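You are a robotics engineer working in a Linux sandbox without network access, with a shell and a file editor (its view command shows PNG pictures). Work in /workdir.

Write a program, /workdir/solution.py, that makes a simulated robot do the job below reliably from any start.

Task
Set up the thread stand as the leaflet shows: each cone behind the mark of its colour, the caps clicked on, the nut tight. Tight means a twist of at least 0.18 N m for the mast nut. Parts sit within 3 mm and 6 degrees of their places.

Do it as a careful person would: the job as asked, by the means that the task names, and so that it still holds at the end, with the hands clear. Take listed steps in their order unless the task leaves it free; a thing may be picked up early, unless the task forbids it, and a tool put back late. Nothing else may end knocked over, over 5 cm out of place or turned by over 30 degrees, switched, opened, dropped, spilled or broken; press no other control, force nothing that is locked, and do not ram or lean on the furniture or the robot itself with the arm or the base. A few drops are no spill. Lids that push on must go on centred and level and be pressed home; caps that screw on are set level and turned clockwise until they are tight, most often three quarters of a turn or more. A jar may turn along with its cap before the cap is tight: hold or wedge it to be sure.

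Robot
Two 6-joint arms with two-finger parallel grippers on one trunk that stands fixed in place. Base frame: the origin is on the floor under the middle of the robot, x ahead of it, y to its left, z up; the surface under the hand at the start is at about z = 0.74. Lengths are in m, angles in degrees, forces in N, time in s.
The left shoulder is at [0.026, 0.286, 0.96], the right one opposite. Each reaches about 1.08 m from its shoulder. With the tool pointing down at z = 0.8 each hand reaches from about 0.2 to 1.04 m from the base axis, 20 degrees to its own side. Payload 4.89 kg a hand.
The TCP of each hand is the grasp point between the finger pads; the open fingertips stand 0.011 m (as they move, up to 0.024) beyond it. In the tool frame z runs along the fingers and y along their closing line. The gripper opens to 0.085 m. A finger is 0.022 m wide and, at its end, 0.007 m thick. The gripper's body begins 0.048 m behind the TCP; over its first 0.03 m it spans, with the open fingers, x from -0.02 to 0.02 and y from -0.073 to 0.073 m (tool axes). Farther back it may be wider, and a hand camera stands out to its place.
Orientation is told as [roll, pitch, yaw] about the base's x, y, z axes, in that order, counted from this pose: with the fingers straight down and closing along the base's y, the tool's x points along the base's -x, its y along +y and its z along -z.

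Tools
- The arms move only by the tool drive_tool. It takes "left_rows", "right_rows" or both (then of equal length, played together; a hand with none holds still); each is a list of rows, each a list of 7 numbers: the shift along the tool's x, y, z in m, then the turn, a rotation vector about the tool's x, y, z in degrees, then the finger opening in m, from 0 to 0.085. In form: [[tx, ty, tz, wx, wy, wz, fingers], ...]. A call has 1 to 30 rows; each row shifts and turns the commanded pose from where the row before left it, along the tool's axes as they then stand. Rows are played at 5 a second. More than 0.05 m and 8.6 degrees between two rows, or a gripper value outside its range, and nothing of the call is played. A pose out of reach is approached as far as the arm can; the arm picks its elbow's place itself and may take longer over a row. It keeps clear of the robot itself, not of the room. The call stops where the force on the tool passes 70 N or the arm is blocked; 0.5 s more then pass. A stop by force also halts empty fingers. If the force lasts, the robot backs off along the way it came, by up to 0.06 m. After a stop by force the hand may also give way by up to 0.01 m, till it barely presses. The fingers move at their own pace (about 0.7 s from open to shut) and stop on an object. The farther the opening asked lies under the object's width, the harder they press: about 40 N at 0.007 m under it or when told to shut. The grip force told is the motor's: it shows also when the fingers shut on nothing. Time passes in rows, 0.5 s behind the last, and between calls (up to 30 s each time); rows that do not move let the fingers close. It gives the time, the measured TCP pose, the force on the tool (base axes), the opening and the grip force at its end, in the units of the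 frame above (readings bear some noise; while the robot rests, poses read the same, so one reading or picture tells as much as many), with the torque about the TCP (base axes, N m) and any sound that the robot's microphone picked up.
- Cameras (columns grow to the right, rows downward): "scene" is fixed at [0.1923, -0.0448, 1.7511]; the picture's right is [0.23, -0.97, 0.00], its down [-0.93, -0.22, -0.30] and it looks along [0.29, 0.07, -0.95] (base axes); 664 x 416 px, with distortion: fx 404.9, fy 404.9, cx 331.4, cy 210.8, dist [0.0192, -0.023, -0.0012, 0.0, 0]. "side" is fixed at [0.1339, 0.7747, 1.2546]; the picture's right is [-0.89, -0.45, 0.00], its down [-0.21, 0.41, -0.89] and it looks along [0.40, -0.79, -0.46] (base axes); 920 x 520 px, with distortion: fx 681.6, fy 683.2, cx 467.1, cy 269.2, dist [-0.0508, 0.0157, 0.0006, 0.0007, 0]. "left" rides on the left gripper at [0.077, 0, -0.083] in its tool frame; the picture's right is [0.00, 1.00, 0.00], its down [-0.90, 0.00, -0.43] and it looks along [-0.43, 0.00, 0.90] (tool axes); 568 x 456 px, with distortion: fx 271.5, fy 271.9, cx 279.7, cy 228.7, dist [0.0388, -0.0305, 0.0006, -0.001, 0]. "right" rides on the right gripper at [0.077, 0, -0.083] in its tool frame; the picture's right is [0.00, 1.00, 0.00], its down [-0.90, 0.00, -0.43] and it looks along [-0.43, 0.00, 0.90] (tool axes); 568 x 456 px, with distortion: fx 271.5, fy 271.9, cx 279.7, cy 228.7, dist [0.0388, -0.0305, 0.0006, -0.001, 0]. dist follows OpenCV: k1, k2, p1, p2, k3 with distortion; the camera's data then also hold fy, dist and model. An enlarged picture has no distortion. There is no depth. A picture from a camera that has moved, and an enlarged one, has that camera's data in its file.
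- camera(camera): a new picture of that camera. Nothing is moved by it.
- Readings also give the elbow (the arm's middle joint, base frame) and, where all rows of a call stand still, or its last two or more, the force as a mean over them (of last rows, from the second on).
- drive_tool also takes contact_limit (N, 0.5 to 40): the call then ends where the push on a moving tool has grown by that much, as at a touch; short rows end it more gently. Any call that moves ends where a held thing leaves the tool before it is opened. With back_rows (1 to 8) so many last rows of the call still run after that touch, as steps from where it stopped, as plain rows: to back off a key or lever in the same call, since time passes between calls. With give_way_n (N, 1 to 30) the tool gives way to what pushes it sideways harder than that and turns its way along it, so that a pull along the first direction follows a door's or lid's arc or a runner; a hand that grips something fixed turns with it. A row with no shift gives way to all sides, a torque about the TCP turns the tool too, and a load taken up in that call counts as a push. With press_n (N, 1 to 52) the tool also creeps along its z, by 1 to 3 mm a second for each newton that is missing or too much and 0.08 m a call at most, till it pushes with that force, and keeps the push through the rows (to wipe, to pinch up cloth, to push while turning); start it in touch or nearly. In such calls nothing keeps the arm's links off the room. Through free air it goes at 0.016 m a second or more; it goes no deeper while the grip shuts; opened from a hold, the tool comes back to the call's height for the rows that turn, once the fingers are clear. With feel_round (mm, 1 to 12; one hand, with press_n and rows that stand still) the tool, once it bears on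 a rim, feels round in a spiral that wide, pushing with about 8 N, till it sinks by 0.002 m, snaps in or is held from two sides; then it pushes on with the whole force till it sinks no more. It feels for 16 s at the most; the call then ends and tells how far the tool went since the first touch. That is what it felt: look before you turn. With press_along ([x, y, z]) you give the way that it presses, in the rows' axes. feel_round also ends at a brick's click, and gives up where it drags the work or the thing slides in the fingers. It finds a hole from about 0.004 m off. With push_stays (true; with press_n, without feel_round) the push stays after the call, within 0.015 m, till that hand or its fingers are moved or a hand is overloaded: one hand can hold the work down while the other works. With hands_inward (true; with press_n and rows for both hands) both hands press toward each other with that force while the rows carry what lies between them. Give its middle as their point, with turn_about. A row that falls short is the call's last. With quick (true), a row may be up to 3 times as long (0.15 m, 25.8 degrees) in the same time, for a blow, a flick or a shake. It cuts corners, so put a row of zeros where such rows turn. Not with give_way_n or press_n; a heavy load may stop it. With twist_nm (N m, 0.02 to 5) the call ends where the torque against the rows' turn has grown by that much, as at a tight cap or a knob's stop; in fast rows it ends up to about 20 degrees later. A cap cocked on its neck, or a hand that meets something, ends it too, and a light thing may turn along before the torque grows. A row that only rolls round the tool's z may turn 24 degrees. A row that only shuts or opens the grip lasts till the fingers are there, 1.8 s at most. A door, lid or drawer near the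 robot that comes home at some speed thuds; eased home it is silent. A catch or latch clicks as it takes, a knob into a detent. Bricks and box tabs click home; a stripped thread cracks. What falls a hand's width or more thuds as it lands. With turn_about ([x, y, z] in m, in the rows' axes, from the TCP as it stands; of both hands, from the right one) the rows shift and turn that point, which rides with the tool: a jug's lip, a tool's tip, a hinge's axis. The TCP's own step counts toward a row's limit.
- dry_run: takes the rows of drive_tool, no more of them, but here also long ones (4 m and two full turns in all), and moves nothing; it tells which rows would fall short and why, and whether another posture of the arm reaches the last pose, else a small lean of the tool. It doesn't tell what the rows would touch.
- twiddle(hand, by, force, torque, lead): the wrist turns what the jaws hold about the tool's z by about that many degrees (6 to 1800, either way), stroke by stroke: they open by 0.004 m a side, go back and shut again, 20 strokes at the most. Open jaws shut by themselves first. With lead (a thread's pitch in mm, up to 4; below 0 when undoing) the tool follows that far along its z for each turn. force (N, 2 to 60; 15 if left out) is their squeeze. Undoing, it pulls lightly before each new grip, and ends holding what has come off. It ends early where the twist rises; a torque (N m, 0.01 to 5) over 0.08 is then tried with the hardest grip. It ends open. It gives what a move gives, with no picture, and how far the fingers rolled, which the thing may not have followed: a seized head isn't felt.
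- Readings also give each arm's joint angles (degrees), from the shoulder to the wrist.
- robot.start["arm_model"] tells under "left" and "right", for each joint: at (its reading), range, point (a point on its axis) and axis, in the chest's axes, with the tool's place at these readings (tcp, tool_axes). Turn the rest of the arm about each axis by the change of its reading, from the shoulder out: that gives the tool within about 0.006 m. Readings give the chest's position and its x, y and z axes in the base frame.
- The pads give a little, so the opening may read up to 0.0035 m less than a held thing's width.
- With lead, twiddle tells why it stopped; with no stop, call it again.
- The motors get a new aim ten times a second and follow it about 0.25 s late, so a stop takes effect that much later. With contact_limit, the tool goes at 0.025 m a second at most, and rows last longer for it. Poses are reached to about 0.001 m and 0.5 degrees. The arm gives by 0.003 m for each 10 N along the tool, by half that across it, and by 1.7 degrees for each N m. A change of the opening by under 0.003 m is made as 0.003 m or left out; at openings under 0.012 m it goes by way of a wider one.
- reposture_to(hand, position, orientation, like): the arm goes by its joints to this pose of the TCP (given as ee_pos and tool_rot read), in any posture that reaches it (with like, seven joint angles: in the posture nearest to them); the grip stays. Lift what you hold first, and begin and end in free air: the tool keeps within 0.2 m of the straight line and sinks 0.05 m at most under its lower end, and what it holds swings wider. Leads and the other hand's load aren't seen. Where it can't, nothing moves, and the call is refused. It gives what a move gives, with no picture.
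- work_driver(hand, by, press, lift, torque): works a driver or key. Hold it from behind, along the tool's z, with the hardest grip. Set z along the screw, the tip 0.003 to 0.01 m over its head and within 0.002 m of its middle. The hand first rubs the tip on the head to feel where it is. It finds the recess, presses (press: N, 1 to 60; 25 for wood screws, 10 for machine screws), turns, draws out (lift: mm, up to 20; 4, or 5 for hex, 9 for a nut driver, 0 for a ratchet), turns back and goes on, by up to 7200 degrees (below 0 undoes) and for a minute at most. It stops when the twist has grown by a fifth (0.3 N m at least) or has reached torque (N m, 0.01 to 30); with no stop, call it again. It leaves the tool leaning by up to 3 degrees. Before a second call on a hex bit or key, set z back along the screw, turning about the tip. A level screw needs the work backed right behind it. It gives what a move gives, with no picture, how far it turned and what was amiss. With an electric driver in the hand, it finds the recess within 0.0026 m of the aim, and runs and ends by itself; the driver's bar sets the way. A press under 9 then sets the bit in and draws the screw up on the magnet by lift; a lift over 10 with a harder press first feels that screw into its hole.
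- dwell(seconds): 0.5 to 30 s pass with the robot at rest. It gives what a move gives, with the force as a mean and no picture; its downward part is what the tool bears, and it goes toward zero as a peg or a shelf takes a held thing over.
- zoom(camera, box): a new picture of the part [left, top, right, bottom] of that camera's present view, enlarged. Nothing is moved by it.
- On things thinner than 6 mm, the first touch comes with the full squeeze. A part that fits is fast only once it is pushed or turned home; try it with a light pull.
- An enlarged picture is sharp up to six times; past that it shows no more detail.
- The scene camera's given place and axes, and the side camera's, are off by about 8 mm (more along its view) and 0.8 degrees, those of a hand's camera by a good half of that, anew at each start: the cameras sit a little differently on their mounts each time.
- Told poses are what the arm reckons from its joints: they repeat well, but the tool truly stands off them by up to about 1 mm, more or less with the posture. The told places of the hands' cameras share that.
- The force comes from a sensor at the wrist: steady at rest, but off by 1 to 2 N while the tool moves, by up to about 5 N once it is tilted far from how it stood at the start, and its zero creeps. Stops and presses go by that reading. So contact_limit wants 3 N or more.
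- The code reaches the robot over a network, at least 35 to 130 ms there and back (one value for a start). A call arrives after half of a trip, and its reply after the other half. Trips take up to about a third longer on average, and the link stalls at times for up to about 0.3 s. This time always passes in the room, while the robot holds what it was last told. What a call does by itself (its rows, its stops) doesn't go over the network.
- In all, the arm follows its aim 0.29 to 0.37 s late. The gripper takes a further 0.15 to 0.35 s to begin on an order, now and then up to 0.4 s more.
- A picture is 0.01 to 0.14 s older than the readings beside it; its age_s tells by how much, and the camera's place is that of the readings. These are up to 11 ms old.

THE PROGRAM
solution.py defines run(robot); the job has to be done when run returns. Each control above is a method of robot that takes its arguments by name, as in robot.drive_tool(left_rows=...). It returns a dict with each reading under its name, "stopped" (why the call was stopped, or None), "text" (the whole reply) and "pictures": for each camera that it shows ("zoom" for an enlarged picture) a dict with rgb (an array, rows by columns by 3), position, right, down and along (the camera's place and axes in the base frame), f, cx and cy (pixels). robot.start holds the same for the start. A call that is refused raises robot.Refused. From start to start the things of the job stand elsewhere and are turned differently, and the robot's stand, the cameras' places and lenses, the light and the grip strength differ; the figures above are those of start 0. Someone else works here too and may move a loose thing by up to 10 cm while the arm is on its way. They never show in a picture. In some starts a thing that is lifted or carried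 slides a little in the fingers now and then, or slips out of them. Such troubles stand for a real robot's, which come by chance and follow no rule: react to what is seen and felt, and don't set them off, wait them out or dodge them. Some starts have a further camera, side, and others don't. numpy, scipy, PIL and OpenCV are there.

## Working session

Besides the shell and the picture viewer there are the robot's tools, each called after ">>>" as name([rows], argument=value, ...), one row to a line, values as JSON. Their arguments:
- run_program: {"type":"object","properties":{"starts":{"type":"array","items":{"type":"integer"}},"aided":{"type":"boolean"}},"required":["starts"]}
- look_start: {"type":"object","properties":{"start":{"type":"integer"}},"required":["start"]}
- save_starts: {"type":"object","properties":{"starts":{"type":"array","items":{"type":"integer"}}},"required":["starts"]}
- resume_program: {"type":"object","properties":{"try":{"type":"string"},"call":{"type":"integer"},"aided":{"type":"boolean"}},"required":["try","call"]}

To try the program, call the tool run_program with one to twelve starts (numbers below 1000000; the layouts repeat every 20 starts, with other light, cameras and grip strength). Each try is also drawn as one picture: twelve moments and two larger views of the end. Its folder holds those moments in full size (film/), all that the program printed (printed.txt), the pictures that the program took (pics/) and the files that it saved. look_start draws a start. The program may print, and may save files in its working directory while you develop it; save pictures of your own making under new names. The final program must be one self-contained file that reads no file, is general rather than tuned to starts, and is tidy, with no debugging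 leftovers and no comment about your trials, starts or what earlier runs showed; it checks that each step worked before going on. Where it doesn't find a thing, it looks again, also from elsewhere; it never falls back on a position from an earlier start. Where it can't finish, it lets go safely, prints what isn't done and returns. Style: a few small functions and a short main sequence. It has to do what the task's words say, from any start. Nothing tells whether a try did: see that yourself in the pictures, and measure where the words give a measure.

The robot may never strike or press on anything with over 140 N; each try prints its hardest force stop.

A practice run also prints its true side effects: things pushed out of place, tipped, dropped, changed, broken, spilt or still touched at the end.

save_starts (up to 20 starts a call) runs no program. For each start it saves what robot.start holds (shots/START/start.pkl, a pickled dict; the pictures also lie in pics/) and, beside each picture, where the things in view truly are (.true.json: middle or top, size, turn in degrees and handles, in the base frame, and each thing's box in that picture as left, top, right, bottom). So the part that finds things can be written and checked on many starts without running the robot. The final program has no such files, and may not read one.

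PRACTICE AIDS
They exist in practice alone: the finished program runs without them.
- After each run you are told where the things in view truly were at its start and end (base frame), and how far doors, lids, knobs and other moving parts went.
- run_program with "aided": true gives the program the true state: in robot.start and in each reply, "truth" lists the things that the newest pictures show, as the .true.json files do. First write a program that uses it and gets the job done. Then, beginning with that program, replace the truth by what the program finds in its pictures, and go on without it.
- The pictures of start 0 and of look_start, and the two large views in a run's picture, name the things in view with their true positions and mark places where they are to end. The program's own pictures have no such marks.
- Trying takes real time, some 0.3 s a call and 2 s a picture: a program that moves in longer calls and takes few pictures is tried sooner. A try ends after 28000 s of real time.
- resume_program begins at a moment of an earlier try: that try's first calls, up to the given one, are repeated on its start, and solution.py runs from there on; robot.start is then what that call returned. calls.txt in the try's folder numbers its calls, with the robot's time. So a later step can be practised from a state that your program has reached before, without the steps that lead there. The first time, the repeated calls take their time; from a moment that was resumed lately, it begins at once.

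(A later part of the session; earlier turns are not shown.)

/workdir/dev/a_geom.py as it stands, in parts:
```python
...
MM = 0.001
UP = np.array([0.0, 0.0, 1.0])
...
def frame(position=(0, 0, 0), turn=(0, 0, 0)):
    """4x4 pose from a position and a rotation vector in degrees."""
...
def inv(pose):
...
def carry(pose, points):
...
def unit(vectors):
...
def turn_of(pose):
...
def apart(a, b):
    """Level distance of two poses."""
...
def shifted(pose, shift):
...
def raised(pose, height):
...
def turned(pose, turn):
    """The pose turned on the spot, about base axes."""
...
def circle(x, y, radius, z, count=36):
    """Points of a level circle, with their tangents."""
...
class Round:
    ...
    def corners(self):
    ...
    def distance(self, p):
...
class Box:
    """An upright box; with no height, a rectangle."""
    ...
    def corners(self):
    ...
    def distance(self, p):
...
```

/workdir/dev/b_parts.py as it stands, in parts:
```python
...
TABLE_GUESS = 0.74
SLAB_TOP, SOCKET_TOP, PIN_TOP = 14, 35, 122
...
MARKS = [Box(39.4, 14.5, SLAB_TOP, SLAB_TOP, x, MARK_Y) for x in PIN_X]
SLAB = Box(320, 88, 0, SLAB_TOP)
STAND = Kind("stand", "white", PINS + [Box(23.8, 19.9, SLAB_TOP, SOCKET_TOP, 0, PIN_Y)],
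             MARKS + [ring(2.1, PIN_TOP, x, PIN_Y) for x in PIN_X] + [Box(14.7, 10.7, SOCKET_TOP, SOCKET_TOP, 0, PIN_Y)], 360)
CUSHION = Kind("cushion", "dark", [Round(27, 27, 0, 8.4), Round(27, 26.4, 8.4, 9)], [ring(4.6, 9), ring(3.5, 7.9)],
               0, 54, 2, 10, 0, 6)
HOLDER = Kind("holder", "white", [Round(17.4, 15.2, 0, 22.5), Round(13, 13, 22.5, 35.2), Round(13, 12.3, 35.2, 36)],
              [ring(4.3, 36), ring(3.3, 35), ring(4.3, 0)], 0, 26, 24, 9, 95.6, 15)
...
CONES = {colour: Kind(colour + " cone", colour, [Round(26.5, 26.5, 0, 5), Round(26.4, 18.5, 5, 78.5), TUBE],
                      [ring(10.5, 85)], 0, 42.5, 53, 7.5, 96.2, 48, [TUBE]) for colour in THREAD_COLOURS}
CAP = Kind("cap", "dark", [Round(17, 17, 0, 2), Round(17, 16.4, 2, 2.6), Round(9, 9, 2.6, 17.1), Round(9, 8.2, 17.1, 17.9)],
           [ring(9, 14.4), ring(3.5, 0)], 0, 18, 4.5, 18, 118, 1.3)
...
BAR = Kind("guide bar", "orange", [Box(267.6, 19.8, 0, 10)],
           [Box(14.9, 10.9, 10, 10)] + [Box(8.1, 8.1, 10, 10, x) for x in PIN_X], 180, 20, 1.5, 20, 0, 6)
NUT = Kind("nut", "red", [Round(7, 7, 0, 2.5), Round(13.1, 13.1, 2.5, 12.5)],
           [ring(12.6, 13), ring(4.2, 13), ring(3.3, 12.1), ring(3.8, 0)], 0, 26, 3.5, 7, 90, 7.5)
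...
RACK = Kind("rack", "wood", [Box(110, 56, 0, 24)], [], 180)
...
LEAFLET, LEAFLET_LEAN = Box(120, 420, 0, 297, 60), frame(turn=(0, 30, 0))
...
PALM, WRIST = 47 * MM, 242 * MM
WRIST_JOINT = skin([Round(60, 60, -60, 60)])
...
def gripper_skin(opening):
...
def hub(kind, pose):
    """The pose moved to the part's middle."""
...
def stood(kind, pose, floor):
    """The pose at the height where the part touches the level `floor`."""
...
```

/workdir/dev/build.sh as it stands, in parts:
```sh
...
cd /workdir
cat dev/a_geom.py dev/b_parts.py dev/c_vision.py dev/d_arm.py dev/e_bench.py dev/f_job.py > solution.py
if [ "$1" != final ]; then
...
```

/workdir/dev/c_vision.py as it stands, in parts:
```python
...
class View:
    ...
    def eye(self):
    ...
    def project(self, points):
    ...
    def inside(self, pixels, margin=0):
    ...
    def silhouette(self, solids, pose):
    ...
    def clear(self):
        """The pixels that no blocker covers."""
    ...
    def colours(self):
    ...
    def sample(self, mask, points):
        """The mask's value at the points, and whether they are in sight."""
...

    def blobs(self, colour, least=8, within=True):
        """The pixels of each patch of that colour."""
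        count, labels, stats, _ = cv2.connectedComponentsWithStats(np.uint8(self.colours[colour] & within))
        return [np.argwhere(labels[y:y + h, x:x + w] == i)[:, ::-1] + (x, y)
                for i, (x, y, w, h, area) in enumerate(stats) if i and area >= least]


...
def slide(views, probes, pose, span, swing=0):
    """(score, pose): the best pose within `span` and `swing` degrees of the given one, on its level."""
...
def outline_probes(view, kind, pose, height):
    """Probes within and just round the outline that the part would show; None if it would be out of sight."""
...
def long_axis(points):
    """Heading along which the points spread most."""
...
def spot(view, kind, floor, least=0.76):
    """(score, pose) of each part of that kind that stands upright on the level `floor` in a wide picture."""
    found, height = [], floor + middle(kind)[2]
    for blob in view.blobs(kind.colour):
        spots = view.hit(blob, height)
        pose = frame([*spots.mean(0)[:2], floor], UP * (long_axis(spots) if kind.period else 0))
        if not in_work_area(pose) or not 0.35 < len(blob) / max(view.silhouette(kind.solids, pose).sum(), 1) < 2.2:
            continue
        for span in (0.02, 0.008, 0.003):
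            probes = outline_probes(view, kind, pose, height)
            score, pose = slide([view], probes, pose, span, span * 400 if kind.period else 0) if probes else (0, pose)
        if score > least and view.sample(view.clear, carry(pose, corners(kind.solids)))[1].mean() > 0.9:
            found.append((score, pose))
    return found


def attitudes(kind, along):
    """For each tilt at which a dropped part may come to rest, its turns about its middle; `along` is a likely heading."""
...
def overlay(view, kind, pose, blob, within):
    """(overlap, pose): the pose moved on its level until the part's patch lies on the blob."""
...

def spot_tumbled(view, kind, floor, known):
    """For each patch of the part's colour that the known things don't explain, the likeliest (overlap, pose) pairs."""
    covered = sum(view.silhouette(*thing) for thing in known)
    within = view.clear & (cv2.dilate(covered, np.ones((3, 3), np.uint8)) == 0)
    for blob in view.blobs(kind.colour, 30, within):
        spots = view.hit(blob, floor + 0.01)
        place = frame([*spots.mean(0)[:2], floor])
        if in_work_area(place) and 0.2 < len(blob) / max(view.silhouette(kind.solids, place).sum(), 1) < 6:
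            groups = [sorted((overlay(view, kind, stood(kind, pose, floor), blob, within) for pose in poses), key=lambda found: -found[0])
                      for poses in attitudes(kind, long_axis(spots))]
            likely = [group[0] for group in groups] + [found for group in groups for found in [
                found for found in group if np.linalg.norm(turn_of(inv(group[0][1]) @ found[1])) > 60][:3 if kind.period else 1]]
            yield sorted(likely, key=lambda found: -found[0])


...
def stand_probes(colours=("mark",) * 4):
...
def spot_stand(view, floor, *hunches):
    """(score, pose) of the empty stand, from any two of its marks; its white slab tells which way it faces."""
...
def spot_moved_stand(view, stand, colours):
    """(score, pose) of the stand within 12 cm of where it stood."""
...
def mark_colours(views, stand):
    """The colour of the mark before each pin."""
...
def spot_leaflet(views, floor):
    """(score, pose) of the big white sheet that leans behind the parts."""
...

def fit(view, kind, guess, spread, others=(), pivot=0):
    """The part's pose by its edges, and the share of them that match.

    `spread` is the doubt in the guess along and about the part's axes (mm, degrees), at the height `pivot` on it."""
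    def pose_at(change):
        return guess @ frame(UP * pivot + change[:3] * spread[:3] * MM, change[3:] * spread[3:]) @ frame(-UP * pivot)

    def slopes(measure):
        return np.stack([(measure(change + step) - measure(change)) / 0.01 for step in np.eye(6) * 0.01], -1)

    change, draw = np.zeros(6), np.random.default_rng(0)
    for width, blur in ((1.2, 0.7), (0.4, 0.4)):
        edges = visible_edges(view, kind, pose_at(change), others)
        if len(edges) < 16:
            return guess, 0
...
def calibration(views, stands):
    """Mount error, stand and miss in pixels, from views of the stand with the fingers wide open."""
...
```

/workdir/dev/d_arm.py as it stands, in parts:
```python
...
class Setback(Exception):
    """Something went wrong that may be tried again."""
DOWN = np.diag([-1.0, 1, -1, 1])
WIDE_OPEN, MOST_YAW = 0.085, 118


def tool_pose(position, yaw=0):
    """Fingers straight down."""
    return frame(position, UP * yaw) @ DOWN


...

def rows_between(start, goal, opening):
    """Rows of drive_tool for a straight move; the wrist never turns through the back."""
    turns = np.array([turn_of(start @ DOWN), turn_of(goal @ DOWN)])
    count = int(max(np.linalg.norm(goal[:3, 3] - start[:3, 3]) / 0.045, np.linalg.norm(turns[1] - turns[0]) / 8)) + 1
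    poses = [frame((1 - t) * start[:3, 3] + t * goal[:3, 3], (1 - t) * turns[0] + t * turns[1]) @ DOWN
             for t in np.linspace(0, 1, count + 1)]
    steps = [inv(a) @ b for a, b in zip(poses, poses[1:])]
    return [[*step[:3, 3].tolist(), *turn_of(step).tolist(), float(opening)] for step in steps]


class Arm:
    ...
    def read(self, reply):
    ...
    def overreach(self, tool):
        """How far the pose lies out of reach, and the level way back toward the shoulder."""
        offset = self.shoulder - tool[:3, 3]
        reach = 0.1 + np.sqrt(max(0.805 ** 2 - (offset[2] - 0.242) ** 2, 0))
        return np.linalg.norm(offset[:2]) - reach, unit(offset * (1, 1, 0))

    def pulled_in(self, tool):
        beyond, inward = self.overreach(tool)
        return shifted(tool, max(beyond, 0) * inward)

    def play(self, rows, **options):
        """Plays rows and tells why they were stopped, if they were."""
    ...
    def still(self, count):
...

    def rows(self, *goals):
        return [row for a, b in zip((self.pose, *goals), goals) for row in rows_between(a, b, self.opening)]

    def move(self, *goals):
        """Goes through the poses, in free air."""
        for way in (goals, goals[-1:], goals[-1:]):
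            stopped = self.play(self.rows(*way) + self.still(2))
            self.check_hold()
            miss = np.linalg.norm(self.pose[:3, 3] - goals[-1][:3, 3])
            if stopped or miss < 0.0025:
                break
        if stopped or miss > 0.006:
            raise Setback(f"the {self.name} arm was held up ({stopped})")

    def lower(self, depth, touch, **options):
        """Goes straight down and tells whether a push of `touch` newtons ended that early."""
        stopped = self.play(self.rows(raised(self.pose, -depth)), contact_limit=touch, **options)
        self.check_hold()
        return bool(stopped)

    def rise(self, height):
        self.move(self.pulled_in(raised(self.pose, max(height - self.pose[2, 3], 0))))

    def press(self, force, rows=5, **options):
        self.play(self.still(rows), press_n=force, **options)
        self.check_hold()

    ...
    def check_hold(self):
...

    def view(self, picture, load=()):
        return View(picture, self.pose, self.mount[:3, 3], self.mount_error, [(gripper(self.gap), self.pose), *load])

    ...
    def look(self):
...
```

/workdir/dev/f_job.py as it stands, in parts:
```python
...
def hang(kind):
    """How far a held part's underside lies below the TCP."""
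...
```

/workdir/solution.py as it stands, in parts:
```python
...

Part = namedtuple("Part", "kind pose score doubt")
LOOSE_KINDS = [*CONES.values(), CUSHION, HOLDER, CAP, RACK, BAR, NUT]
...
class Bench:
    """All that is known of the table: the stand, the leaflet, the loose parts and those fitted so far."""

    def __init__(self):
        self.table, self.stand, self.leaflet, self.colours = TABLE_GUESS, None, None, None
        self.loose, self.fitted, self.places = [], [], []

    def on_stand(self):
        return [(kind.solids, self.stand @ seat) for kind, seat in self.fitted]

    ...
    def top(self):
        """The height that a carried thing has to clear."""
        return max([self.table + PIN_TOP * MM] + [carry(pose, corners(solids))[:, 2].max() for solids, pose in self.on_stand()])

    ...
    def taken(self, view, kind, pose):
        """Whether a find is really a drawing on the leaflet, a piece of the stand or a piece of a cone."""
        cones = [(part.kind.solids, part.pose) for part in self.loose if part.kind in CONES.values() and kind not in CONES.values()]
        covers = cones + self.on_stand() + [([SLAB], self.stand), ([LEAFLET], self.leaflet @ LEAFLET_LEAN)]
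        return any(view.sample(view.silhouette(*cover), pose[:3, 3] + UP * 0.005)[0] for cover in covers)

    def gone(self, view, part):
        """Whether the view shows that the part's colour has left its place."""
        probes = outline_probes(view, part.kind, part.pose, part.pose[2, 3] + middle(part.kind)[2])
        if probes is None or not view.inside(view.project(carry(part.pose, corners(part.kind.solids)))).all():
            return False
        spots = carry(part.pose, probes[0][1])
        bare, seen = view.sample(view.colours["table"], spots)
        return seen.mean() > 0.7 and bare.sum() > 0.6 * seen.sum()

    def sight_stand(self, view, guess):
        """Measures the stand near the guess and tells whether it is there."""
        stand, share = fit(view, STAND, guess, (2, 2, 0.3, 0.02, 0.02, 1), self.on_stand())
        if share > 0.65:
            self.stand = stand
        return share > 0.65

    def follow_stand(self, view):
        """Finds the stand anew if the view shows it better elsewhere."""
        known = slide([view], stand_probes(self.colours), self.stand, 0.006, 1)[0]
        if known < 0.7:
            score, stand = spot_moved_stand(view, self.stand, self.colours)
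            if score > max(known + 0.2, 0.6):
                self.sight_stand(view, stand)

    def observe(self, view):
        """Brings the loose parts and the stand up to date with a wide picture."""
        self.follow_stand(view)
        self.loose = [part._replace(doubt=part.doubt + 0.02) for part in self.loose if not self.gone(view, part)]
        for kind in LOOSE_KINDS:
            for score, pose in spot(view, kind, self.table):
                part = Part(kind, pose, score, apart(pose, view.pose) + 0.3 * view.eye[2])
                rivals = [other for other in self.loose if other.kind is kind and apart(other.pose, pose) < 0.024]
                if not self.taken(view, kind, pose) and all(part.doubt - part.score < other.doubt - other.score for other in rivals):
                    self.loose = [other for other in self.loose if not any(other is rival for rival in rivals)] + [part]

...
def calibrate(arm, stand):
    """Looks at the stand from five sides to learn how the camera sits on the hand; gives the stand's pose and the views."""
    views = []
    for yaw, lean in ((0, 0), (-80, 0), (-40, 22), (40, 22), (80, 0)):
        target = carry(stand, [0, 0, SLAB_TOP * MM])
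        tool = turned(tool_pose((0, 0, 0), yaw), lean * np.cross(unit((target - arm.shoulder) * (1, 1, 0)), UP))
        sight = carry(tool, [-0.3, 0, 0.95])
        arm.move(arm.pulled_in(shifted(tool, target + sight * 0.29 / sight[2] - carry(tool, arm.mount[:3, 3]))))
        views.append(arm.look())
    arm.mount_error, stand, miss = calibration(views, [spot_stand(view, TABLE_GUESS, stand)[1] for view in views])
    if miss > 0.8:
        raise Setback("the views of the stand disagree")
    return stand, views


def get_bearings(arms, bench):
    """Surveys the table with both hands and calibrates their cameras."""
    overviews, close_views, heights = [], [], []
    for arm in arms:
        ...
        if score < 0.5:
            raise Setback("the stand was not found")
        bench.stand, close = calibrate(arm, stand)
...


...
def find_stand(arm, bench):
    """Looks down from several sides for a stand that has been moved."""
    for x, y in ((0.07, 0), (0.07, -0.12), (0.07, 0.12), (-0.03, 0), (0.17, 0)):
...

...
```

```bash
cd /workdir && python3 - <<'EOF'
import re
def sub(path, old, new, count=1):
    s = open(path).read()
    assert s.count(old) >= 1, (path, old)
    open(path, 'w').write(s.replace(old, new, count))

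# ---- fit: perturb about a given frame
sub('dev/c_vision.py', '''def fit(view, kind, guess, spread, others=(), pivot=0):
    """The part's pose by its edges, and the share of them that match.

    `spread` is the doubt in the guess along and about the part's axes (mm, degrees), at the height `pivot` on it."""
    def pose_at(change):
        return guess @ frame(UP * pivot + change[:3] * spread[:3] * MM, change[3:] * spread[3:]) @ frame(-UP * pivot)
''', '''def fit(view, kind, guess, spread, others=(), pivot=None):
    """The part's pose by its edges, and the share of them that match.

    `spread` is the doubt in the guess along and about the axes of the frame `pivot`, or else its own (mm, degrees)."""
    pivot = guess if pivot is None else pivot
    on_pivot = inv(pivot) @ guess

    def pose_at(change):
        return pivot @ frame(change[:3] * spread[:3] * MM, change[3:] * spread[3:]) @ on_pivot
''')

# ---- arm
sub('dev/d_arm.py', '''def tool_pose(position, yaw=0):
    """Fingers straight down."""
    return frame(position, UP * yaw) @ DOWN
''', '''def tool_pose(position, yaw=0, lean=0):
    """Fingers down; a lean lays the hand over toward its yaw and so raises the camera."""
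    return frame(position, UP * yaw) @ frame(turn=(0, lean, 0)) @ DOWN
''')
sub('dev/d_arm.py', '''def rows_between(start, goal, opening):''', '''def rows_between(start, goal, opening, stride):''')
sub('dev/d_arm.py', '''np.linalg.norm(turns[1] - turns[0]) / 8)) + 1''', '''np.linalg.norm(turns[1] - turns[0]) / 8) / stride) + 1''')
sub('dev/d_arm.py', '''        """How far the pose lies out of reach, and the level way back toward the shoulder."""
        offset = self.shoulder - tool[:3, 3]
        reach = 0.1 + np.sqrt(max(0.805 ** 2 - (offset[2] - 0.242) ** 2, 0))
        return np.linalg.norm(offset[:2]) - reach, unit(offset * (1, 1, 0))

    def pulled_in(self, tool):
        beyond, inward = self.overreach(tool)
        return shifted(tool, max(beyond, 0) * inward)
''', '''        """How far the pose lies too far out or too near the trunk, and the level way back into reach."""
        offset = self.shoulder - carry(tool, [0, 0, -WRIST])
        radius, inward = np.linalg.norm(offset[:2]), unit(offset * (1, 1, 0))
        beyond = radius - 0.1 - np.sqrt(max(0.805 ** 2 - offset[2] ** 2, 0))
        return (beyond, inward) if beyond > NEAREST - radius else (NEAREST - radius, -inward)

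    def pulled_in(self, tool):
        beyond, inward = self.overreach(tool)
        return shifted(tool, max(beyond, 0) * inward)

    def reaches(self, *goals):
        """Whether the arm can go through the poses."""
        return (all(self.overreach(goal)[0] < 0.03 for goal in goals) and
                "fall short" not in self.robot.dry_run(**{self.name + "_rows": self.rows(*goals, stride=6)})["text"])

    def bulk(self, tool, opening):
        """Points all over the gripper and the wrist's joints at that pose."""
        wrist = carry(tool, [0, 0, -WRIST])
        across = unit(np.cross(UP, wrist - self.shoulder))
        link = wrist - 0.1 * unit(np.cross(tool[:3, 2], across))
        return np.vstack([carry(tool, gripper_skin(opening)), link + WRIST_JOINT, link + 0.127 * self.side * across + WRIST_JOINT])
''')
sub('dev/d_arm.py', "WIDE_OPEN, MOST_YAW = 0.085, 118", "WIDE_OPEN, MOST_YAW, NEAREST = 0.085, 118, 0.23")
sub('dev/d_arm.py', '''    def rows(self, *goals):
        return [row for a, b in zip((self.pose, *goals), goals) for row in rows_between(a, b, self.opening)]
''', '''    def rows(self, *goals, stride=1):
        return [row for a, b in zip((self.pose, *goals), goals) for row in rows_between(a, b, self.opening, stride)]
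''')
sub('dev/d_arm.py', '''            miss = np.linalg.norm(self.pose[:3, 3] - goals[-1][:3, 3])
            if stopped or miss < 0.0025:
                break
        if stopped or miss > 0.006:
            raise Setback(f"the {self.name} arm was held up ({stopped})")

    def lower(self, depth, touch, **options):
        """Goes straight down and tells whether a push of `touch` newtons ended that early."""
        stopped = self.play(self.rows(raised(self.pose, -depth)), contact_limit=touch, **options)
        self.check_hold()
        return bool(stopped)
''', '''            miss = np.linalg.norm(self.pose[:3, 3] - goals[-1][:3, 3])
            stopped = stopped or np.linalg.norm(self.reply[self.name + "_force"]) > 15
            if stopped or miss < 0.0025:
                break
        if stopped or miss > 0.006:
            raise Setback(f"the {self.name} arm was held up")

    def feel_to(self, goal, touch):
        """Goes slowly to the pose and tells whether a push of `touch` newtons ended that early."""
        stopped = self.play(self.rows(goal), contact_limit=touch)
        self.check_hold()
        return bool(stopped)

    def lower(self, depth, touch):
        return self.feel_to(raised(self.pose, -depth), touch)
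''')
sub('dev/d_arm.py', "self.play(self.still(rows), press_n=force, **options)", "self.play(self.still(rows), press_n=force, press_along=(-self.pose[2, :3]).tolist(), **options)")
sub('dev/d_arm.py', '''    def view(self, picture, load=()):''', '''    def hang(self, tool):
        """How far the fingers, or what they hold, would stand below the TCP at that pose."""
        points = np.vstack([[0, 0, 0.03], carry(self.held, corners(self.kind.solids))]) if self.kind else [[0, 0, 0.03]]
        return max(0.03, tool[2, 3] - carry(tool, points)[:, 2].min())

    def view(self, picture, load=()):''')
EOF
cat > dev/e_bench.py <<'EOF'


# ---------------------------------------------------------------- what is where

Part = namedtuple("Part", "kind pose score doubt")
LOOSE_KINDS = [*CONES.values(), CUSHION, HOLDER, CAP, RACK, BAR, NUT]
RACK_SPACE = [Box(110, 56, 0, 24), Box(86, 22, 0, 120)]
ELBOW_ROOM = 16 * MM
FUNNEL = np.vstack([circle(0, 0, radius, 0.005 + max(radius - 0.05, 0) / 2, 90)[:, :3] for radius in np.arange(0.005, 0.2, 0.015)])


def centre(part):
    return hub(part.kind, part.pose)


class Bench:
    """All that is known of the table: the stand, the leaflet, the loose parts and those fitted so far."""

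    def __init__(self):
        self.table, self.stand, self.leaflet, self.colours = TABLE_GUESS, None, None, None
        self.loose, self.fitted, self.places, self.doubtful = [], [], [], []
        self.surveys = 0
        self.begin_step()

    def begin_step(self):
        """stray: the kind that may have tumbled; fitter: the arm that has led it onto its mate; tries: (arm, place) pairs."""
        self.stray, self.fitter, self.tries = None, None, []

    def on_stand(self):
        return [(kind.solids, self.stand @ seat) for kind, seat in self.fitted]

    def fixtures(self, *stand_solids):
        return self.on_stand() + [(stand_solids, self.stand), ([LEAFLET], self.leaflet @ LEAFLET_LEAN)]

    def spaces(self, parts):
        return [(RACK_SPACE if part.kind is RACK else part.kind.solids, part.pose) for part in parts]

    def top(self):
        """The height that a carried thing has to clear."""
        return max([self.table + PIN_TOP * MM] + [carry(pose, corners(solids))[:, 2].max() for solids, pose in self.on_stand()])

    def crowding(self, clouds, but=None):
        """For each cloud of points, how badly it intrudes on the room round other things (square millimetres)."""
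        things = self.spaces(part for part in self.loose if part is not but) + self.fixtures(*STAND.solids, SLAB)
        points, owners = np.vstack(clouds), np.repeat(np.arange(len(clouds)), [len(cloud) for cloud in clouds])
        total = np.zeros(len(clouds))
        for solids, pose in things:
            bounds = carry(pose, corners(solids))
            near = np.flatnonzero(points[:, 2] < bounds[:, 2].max() + ELBOW_ROOM)
            for axis in (0, 1):
                near = near[np.abs(points[near, axis] - bounds[:, axis].mean()) < np.ptp(bounds[:, axis]) + ELBOW_ROOM]
            for group in [[solid] for solid in solids] if pose is self.stand else [solids]:
                worst = np.zeros(len(clouds))
                np.maximum.at(worst, owners[near], ELBOW_ROOM - distance(group, pose, points[near]))
                total += (worst / MM) ** 2
        return total

    def taken(self, view, kind, pose):
        """Whether a find is really a drawing on the leaflet, a piece of the stand or a piece of a cone."""
        cones = [part for part in self.loose if part.kind in CONES.values() and kind not in CONES.values()]
        return any(view.sample(view.silhouette(*cover), pose[:3, 3] + UP * 0.005)[0] for cover in self.spaces(cones) + self.fixtures(SLAB))

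    def gone(self, view, part):
        """Whether the view shows that the part's colour has left its place."""
        probes = outline_probes(view, part.kind, part.pose, centre(part)[2, 3])
        if probes is None or not view.inside(view.project(carry(part.pose, corners(part.kind.solids)))).all():
            return False
        spots = carry(part.pose, probes[0][1])
        bare, seen = view.sample(view.colours["table"], spots)
        return seen.mean() > 0.7 and bare.sum() > 0.6 * seen.sum()

    def sight_stand(self, view, guess):
        """Measures the stand near the guess and tells whether it is there."""
        stand, share = fit(view, STAND, guess, (2, 2, 0.3, 0.02, 0.02, 1), self.on_stand())
        if share > 0.55:
            self.stand = stand
        return share > 0.55

    def follow_stand(self, view):
        """Finds the stand anew if the view shows it better elsewhere."""
        known = slide([view], stand_probes(self.colours), self.stand, 0.006, 1)[0]
        if known < 0.7:
            score, stand = spot_moved_stand(view, self.stand, self.colours)
            if score > max(known + 0.2, 0.6):
                self.sight_stand(view, stand)

    def strays(self, view):
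        """For each part of the stray kind in a wide picture, the (score, pose) pairs of how it may stand or lie."""
        if self.stray is None:
            return []
        lookalikes = [SLAB] if self.stray.colour in ("white", "grey") else MARKS
        known = self.spaces(part for part in self.loose if part.kind is not self.stray) + self.fixtures(*STAND.solids, *lookalikes)
        return list(spot_tumbled(view, self.stray, self.table, known))

    def note(self, view, kind, score, pose):
        """Keeps a find, unless the same part has been seen better."""
        part = Part(kind, pose, score, apart(pose, view.pose) + 0.3 * view.eye[2])
        rivals = [other for other in self.loose if other.kind is kind and apart(centre(other), centre(part)) < 0.024]
        if all(part.doubt - part.score < other.doubt - other.score for other in rivals):
            self.forget(*rivals)
            self.loose.append(part)

    def observe(self, view):
        """Brings the loose parts and the stand up to date with a wide picture."""
        self.follow_stand(view)
        self.loose = [part._replace(doubt=part.doubt + 0.02) for part in self.loose if not self.gone(view, part)]
        for kind in LOOSE_KINDS:
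            for score, pose in spot(view, kind, self.table):
                if not self.taken(view, kind, pose):
                    self.note(view, kind, score, pose)
        for likely in self.strays(view):
            self.note(view, self.stray, *likely[0])

    def forget(self, *parts):
        self.loose = [other for other in self.loose if not any(other is part for part in parts)]

    def free_places(self, arms):
        """The roomiest places between the parts' first places that lie well within the arms' reach."""
        spots = np.array([(a + b) / 2 for a, b in itertools.combinations_with_replacement(self.places, 2)])
        strain = np.array([max(arm.overreach(tool_pose(spot + UP * 0.1))[0] for arm in arms) for spot in spots])
        cost = self.crowding([spot + FUNNEL for spot in spots]) + 20000 * np.maximum(strain + 0.08, 0)
        return spots[np.argsort(cost)[:8]]


def park(arm):
    aside = tool_pose([0.42, arm.side * 0.48, 1.1])
    if np.abs(arm.pose - aside).max() > 0.02:
        arm.rise(1.05)
        arm.opening = WIDE_OPEN
        arm.move(aside)


def overview(arm, bench):
    """Wide pictures of the arm's side of the table and of its middle, from other places each time."""
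    views, shift = [], 0.04 * np.sin(bench.surveys * np.array([2.1, 1.3, 0]))
    for x, y, lean in ((0.42, 0.33, 10), (0.62, 0.32, 0), (0.62, 0, 0), (0.45, 0, 0)):
        arm.move(tool_pose(shift + (x, arm.side * y, 1.1), 0, lean))
        views.append(arm.look())
    return views


def calibrate(arm, stand):
    """Looks at the stand from five sides to learn how the camera sits on the hand; gives the stand's pose and the views."""
    views = []
    for yaw, lean in ((0, 0), (-80, 0), (-40, 22), (40, 22), (80, 0)):
        target = carry(stand, [0, 0, SLAB_TOP * MM])
        tool = turned(tool_pose((0, 0, 0), yaw), lean * np.cross(unit((target - arm.shoulder) * (1, 1, 0)), UP))
        sight = carry(tool, [-0.3, 0, 0.95])
        arm.move(arm.pulled_in(shifted(tool, target + sight * 0.29 / sight[2] - carry(tool, arm.mount[:3, 3]))))
        views.append(arm.look())
    arm.mount_error, stand, miss = calibration(views, [spot_stand(view, TABLE_GUESS, stand)[1] for view in views])
    if miss > 0.8:
        raise Setback("the views of the stand disagree")
    return stand, views


def get_bearings(arms, bench, attempt):
    """Surveys the table with both hands and calibrates their cameras."""
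    overviews, close_views, heights, bench.surveys = [], [], [], attempt
    for arm in arms:
        park(arm)
    for arm in arms:
        views = overview(arm, bench)
        score, stand = max((spot_stand(view, TABLE_GUESS) for view in views), key=lambda found: found[0])
        if score < 0.5:
            raise Setback("the stand was not found")
        bench.stand, close = calibrate(arm, stand)
        park(arm)
        for view in views:
            view.pose = view.told @ arm.mount_error
        overviews, close_views, heights = overviews + views, close, heights + [bench.stand[2, 3]]
    bench.table = np.mean(heights)
    bench.colours = mark_colours(close_views, bench.stand)
    bench.leaflet = spot_leaflet(overviews, bench.table)[1]
    for view in overviews:
        bench.observe(view)
    bench.places = [part.pose[:3, 3] for part in bench.loose]


def search(arms, bench, kind):
    """Looks the table over again with both hands, also for parts of that kind that have tumbled."""
    bench.stray, bench.surveys = kind, bench.surveys + 1
    for arm in arms:
        park(arm)
    for arm in arms:
        for view in overview(arm, bench):
            bench.observe(view)
        park(arm)


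def find_stand(arm, bench):
    """Looks down from several sides for a stand that has been moved."""
    for x, y in ((0.07, 0), (0.07, -0.12), (0.07, 0.12), (-0.03, 0), (0.17, 0)):
        arm.rise(1.1)
        arm.move(arm.pulled_in(tool_pose([bench.stand[0, 3] + x, bench.stand[1, 3] + y, 1.1])))
        view = arm.look()
        bench.follow_stand(view)
        if bench.sight_stand(view, bench.stand):
            return
EOF
python3 - <<'EOF'
def sub(path, old, new, count=1):
    s = open(path).read()
    assert s.count(old) >= 1, (path, old)
    open(path, 'w').write(s.replace(old, new, count))
sub('/workdir/dev/c_vision.py', '''            likely = [group[0] for group in groups] + [found for group in groups for found in [
                found for found in group if np.linalg.norm(turn_of(inv(group[0][1]) @ found[1])) > 60][:3 if kind.period else 1]]
            yield sorted(likely, key=lambda found: -found[0])
''', '''            likely = sorted((found for group in groups for found in distinct(group, 4 if kind.period else 2)), key=lambda found: -found[0])
            if likely[0][0] > 0.45 and view.shows(kind, likely[0][1]):
                yield [found for found in likely if found[0] > 0.6 * likely[0][0]]
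''')
sub('/workdir/dev/c_vision.py', '''def spot_tumbled(view''', '''def distinct(finds, count):
    """The best few (score, pose) pairs that are turned well apart."""
    kept = []
    for score, pose in sorted(finds, key=lambda found: -found[0]):
        if all(np.linalg.norm(turn_of(inv(pose) @ other)) > 60 for _, other in kept):
            kept.append((score, pose))
    return kept[:count]


def spot_tumbled(view''')
sub('/workdir/dev/c_vision.py', '''            groups = [sorted((overlay(view, kind, stood(kind, pose, floor), blob, within) for pose in poses), key=lambda found: -found[0])
                      for poses in attitudes(kind, long_axis(spots))]''', '''            groups = [[overlay(view, kind, stood(kind, pose, floor), blob, within) for pose in poses]
                      for poses in attitudes(kind, long_axis(spots))]''')
sub('/workdir/dev/c_vision.py', "if score > least and view.sample(view.clear, carry(pose, corners(kind.solids)))[1].mean() > 0.9:", "if score > least and view.shows(kind, pose):")
sub('/workdir/dev/c_vision.py', '''    def blobs(self''', '''    def shows(self, kind, pose):
        return self.sample(self.clear, carry(pose, corners(kind.solids)))[1].mean() > 0.9

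    def blobs(self''')
EOF
```

```text
(no output)
```

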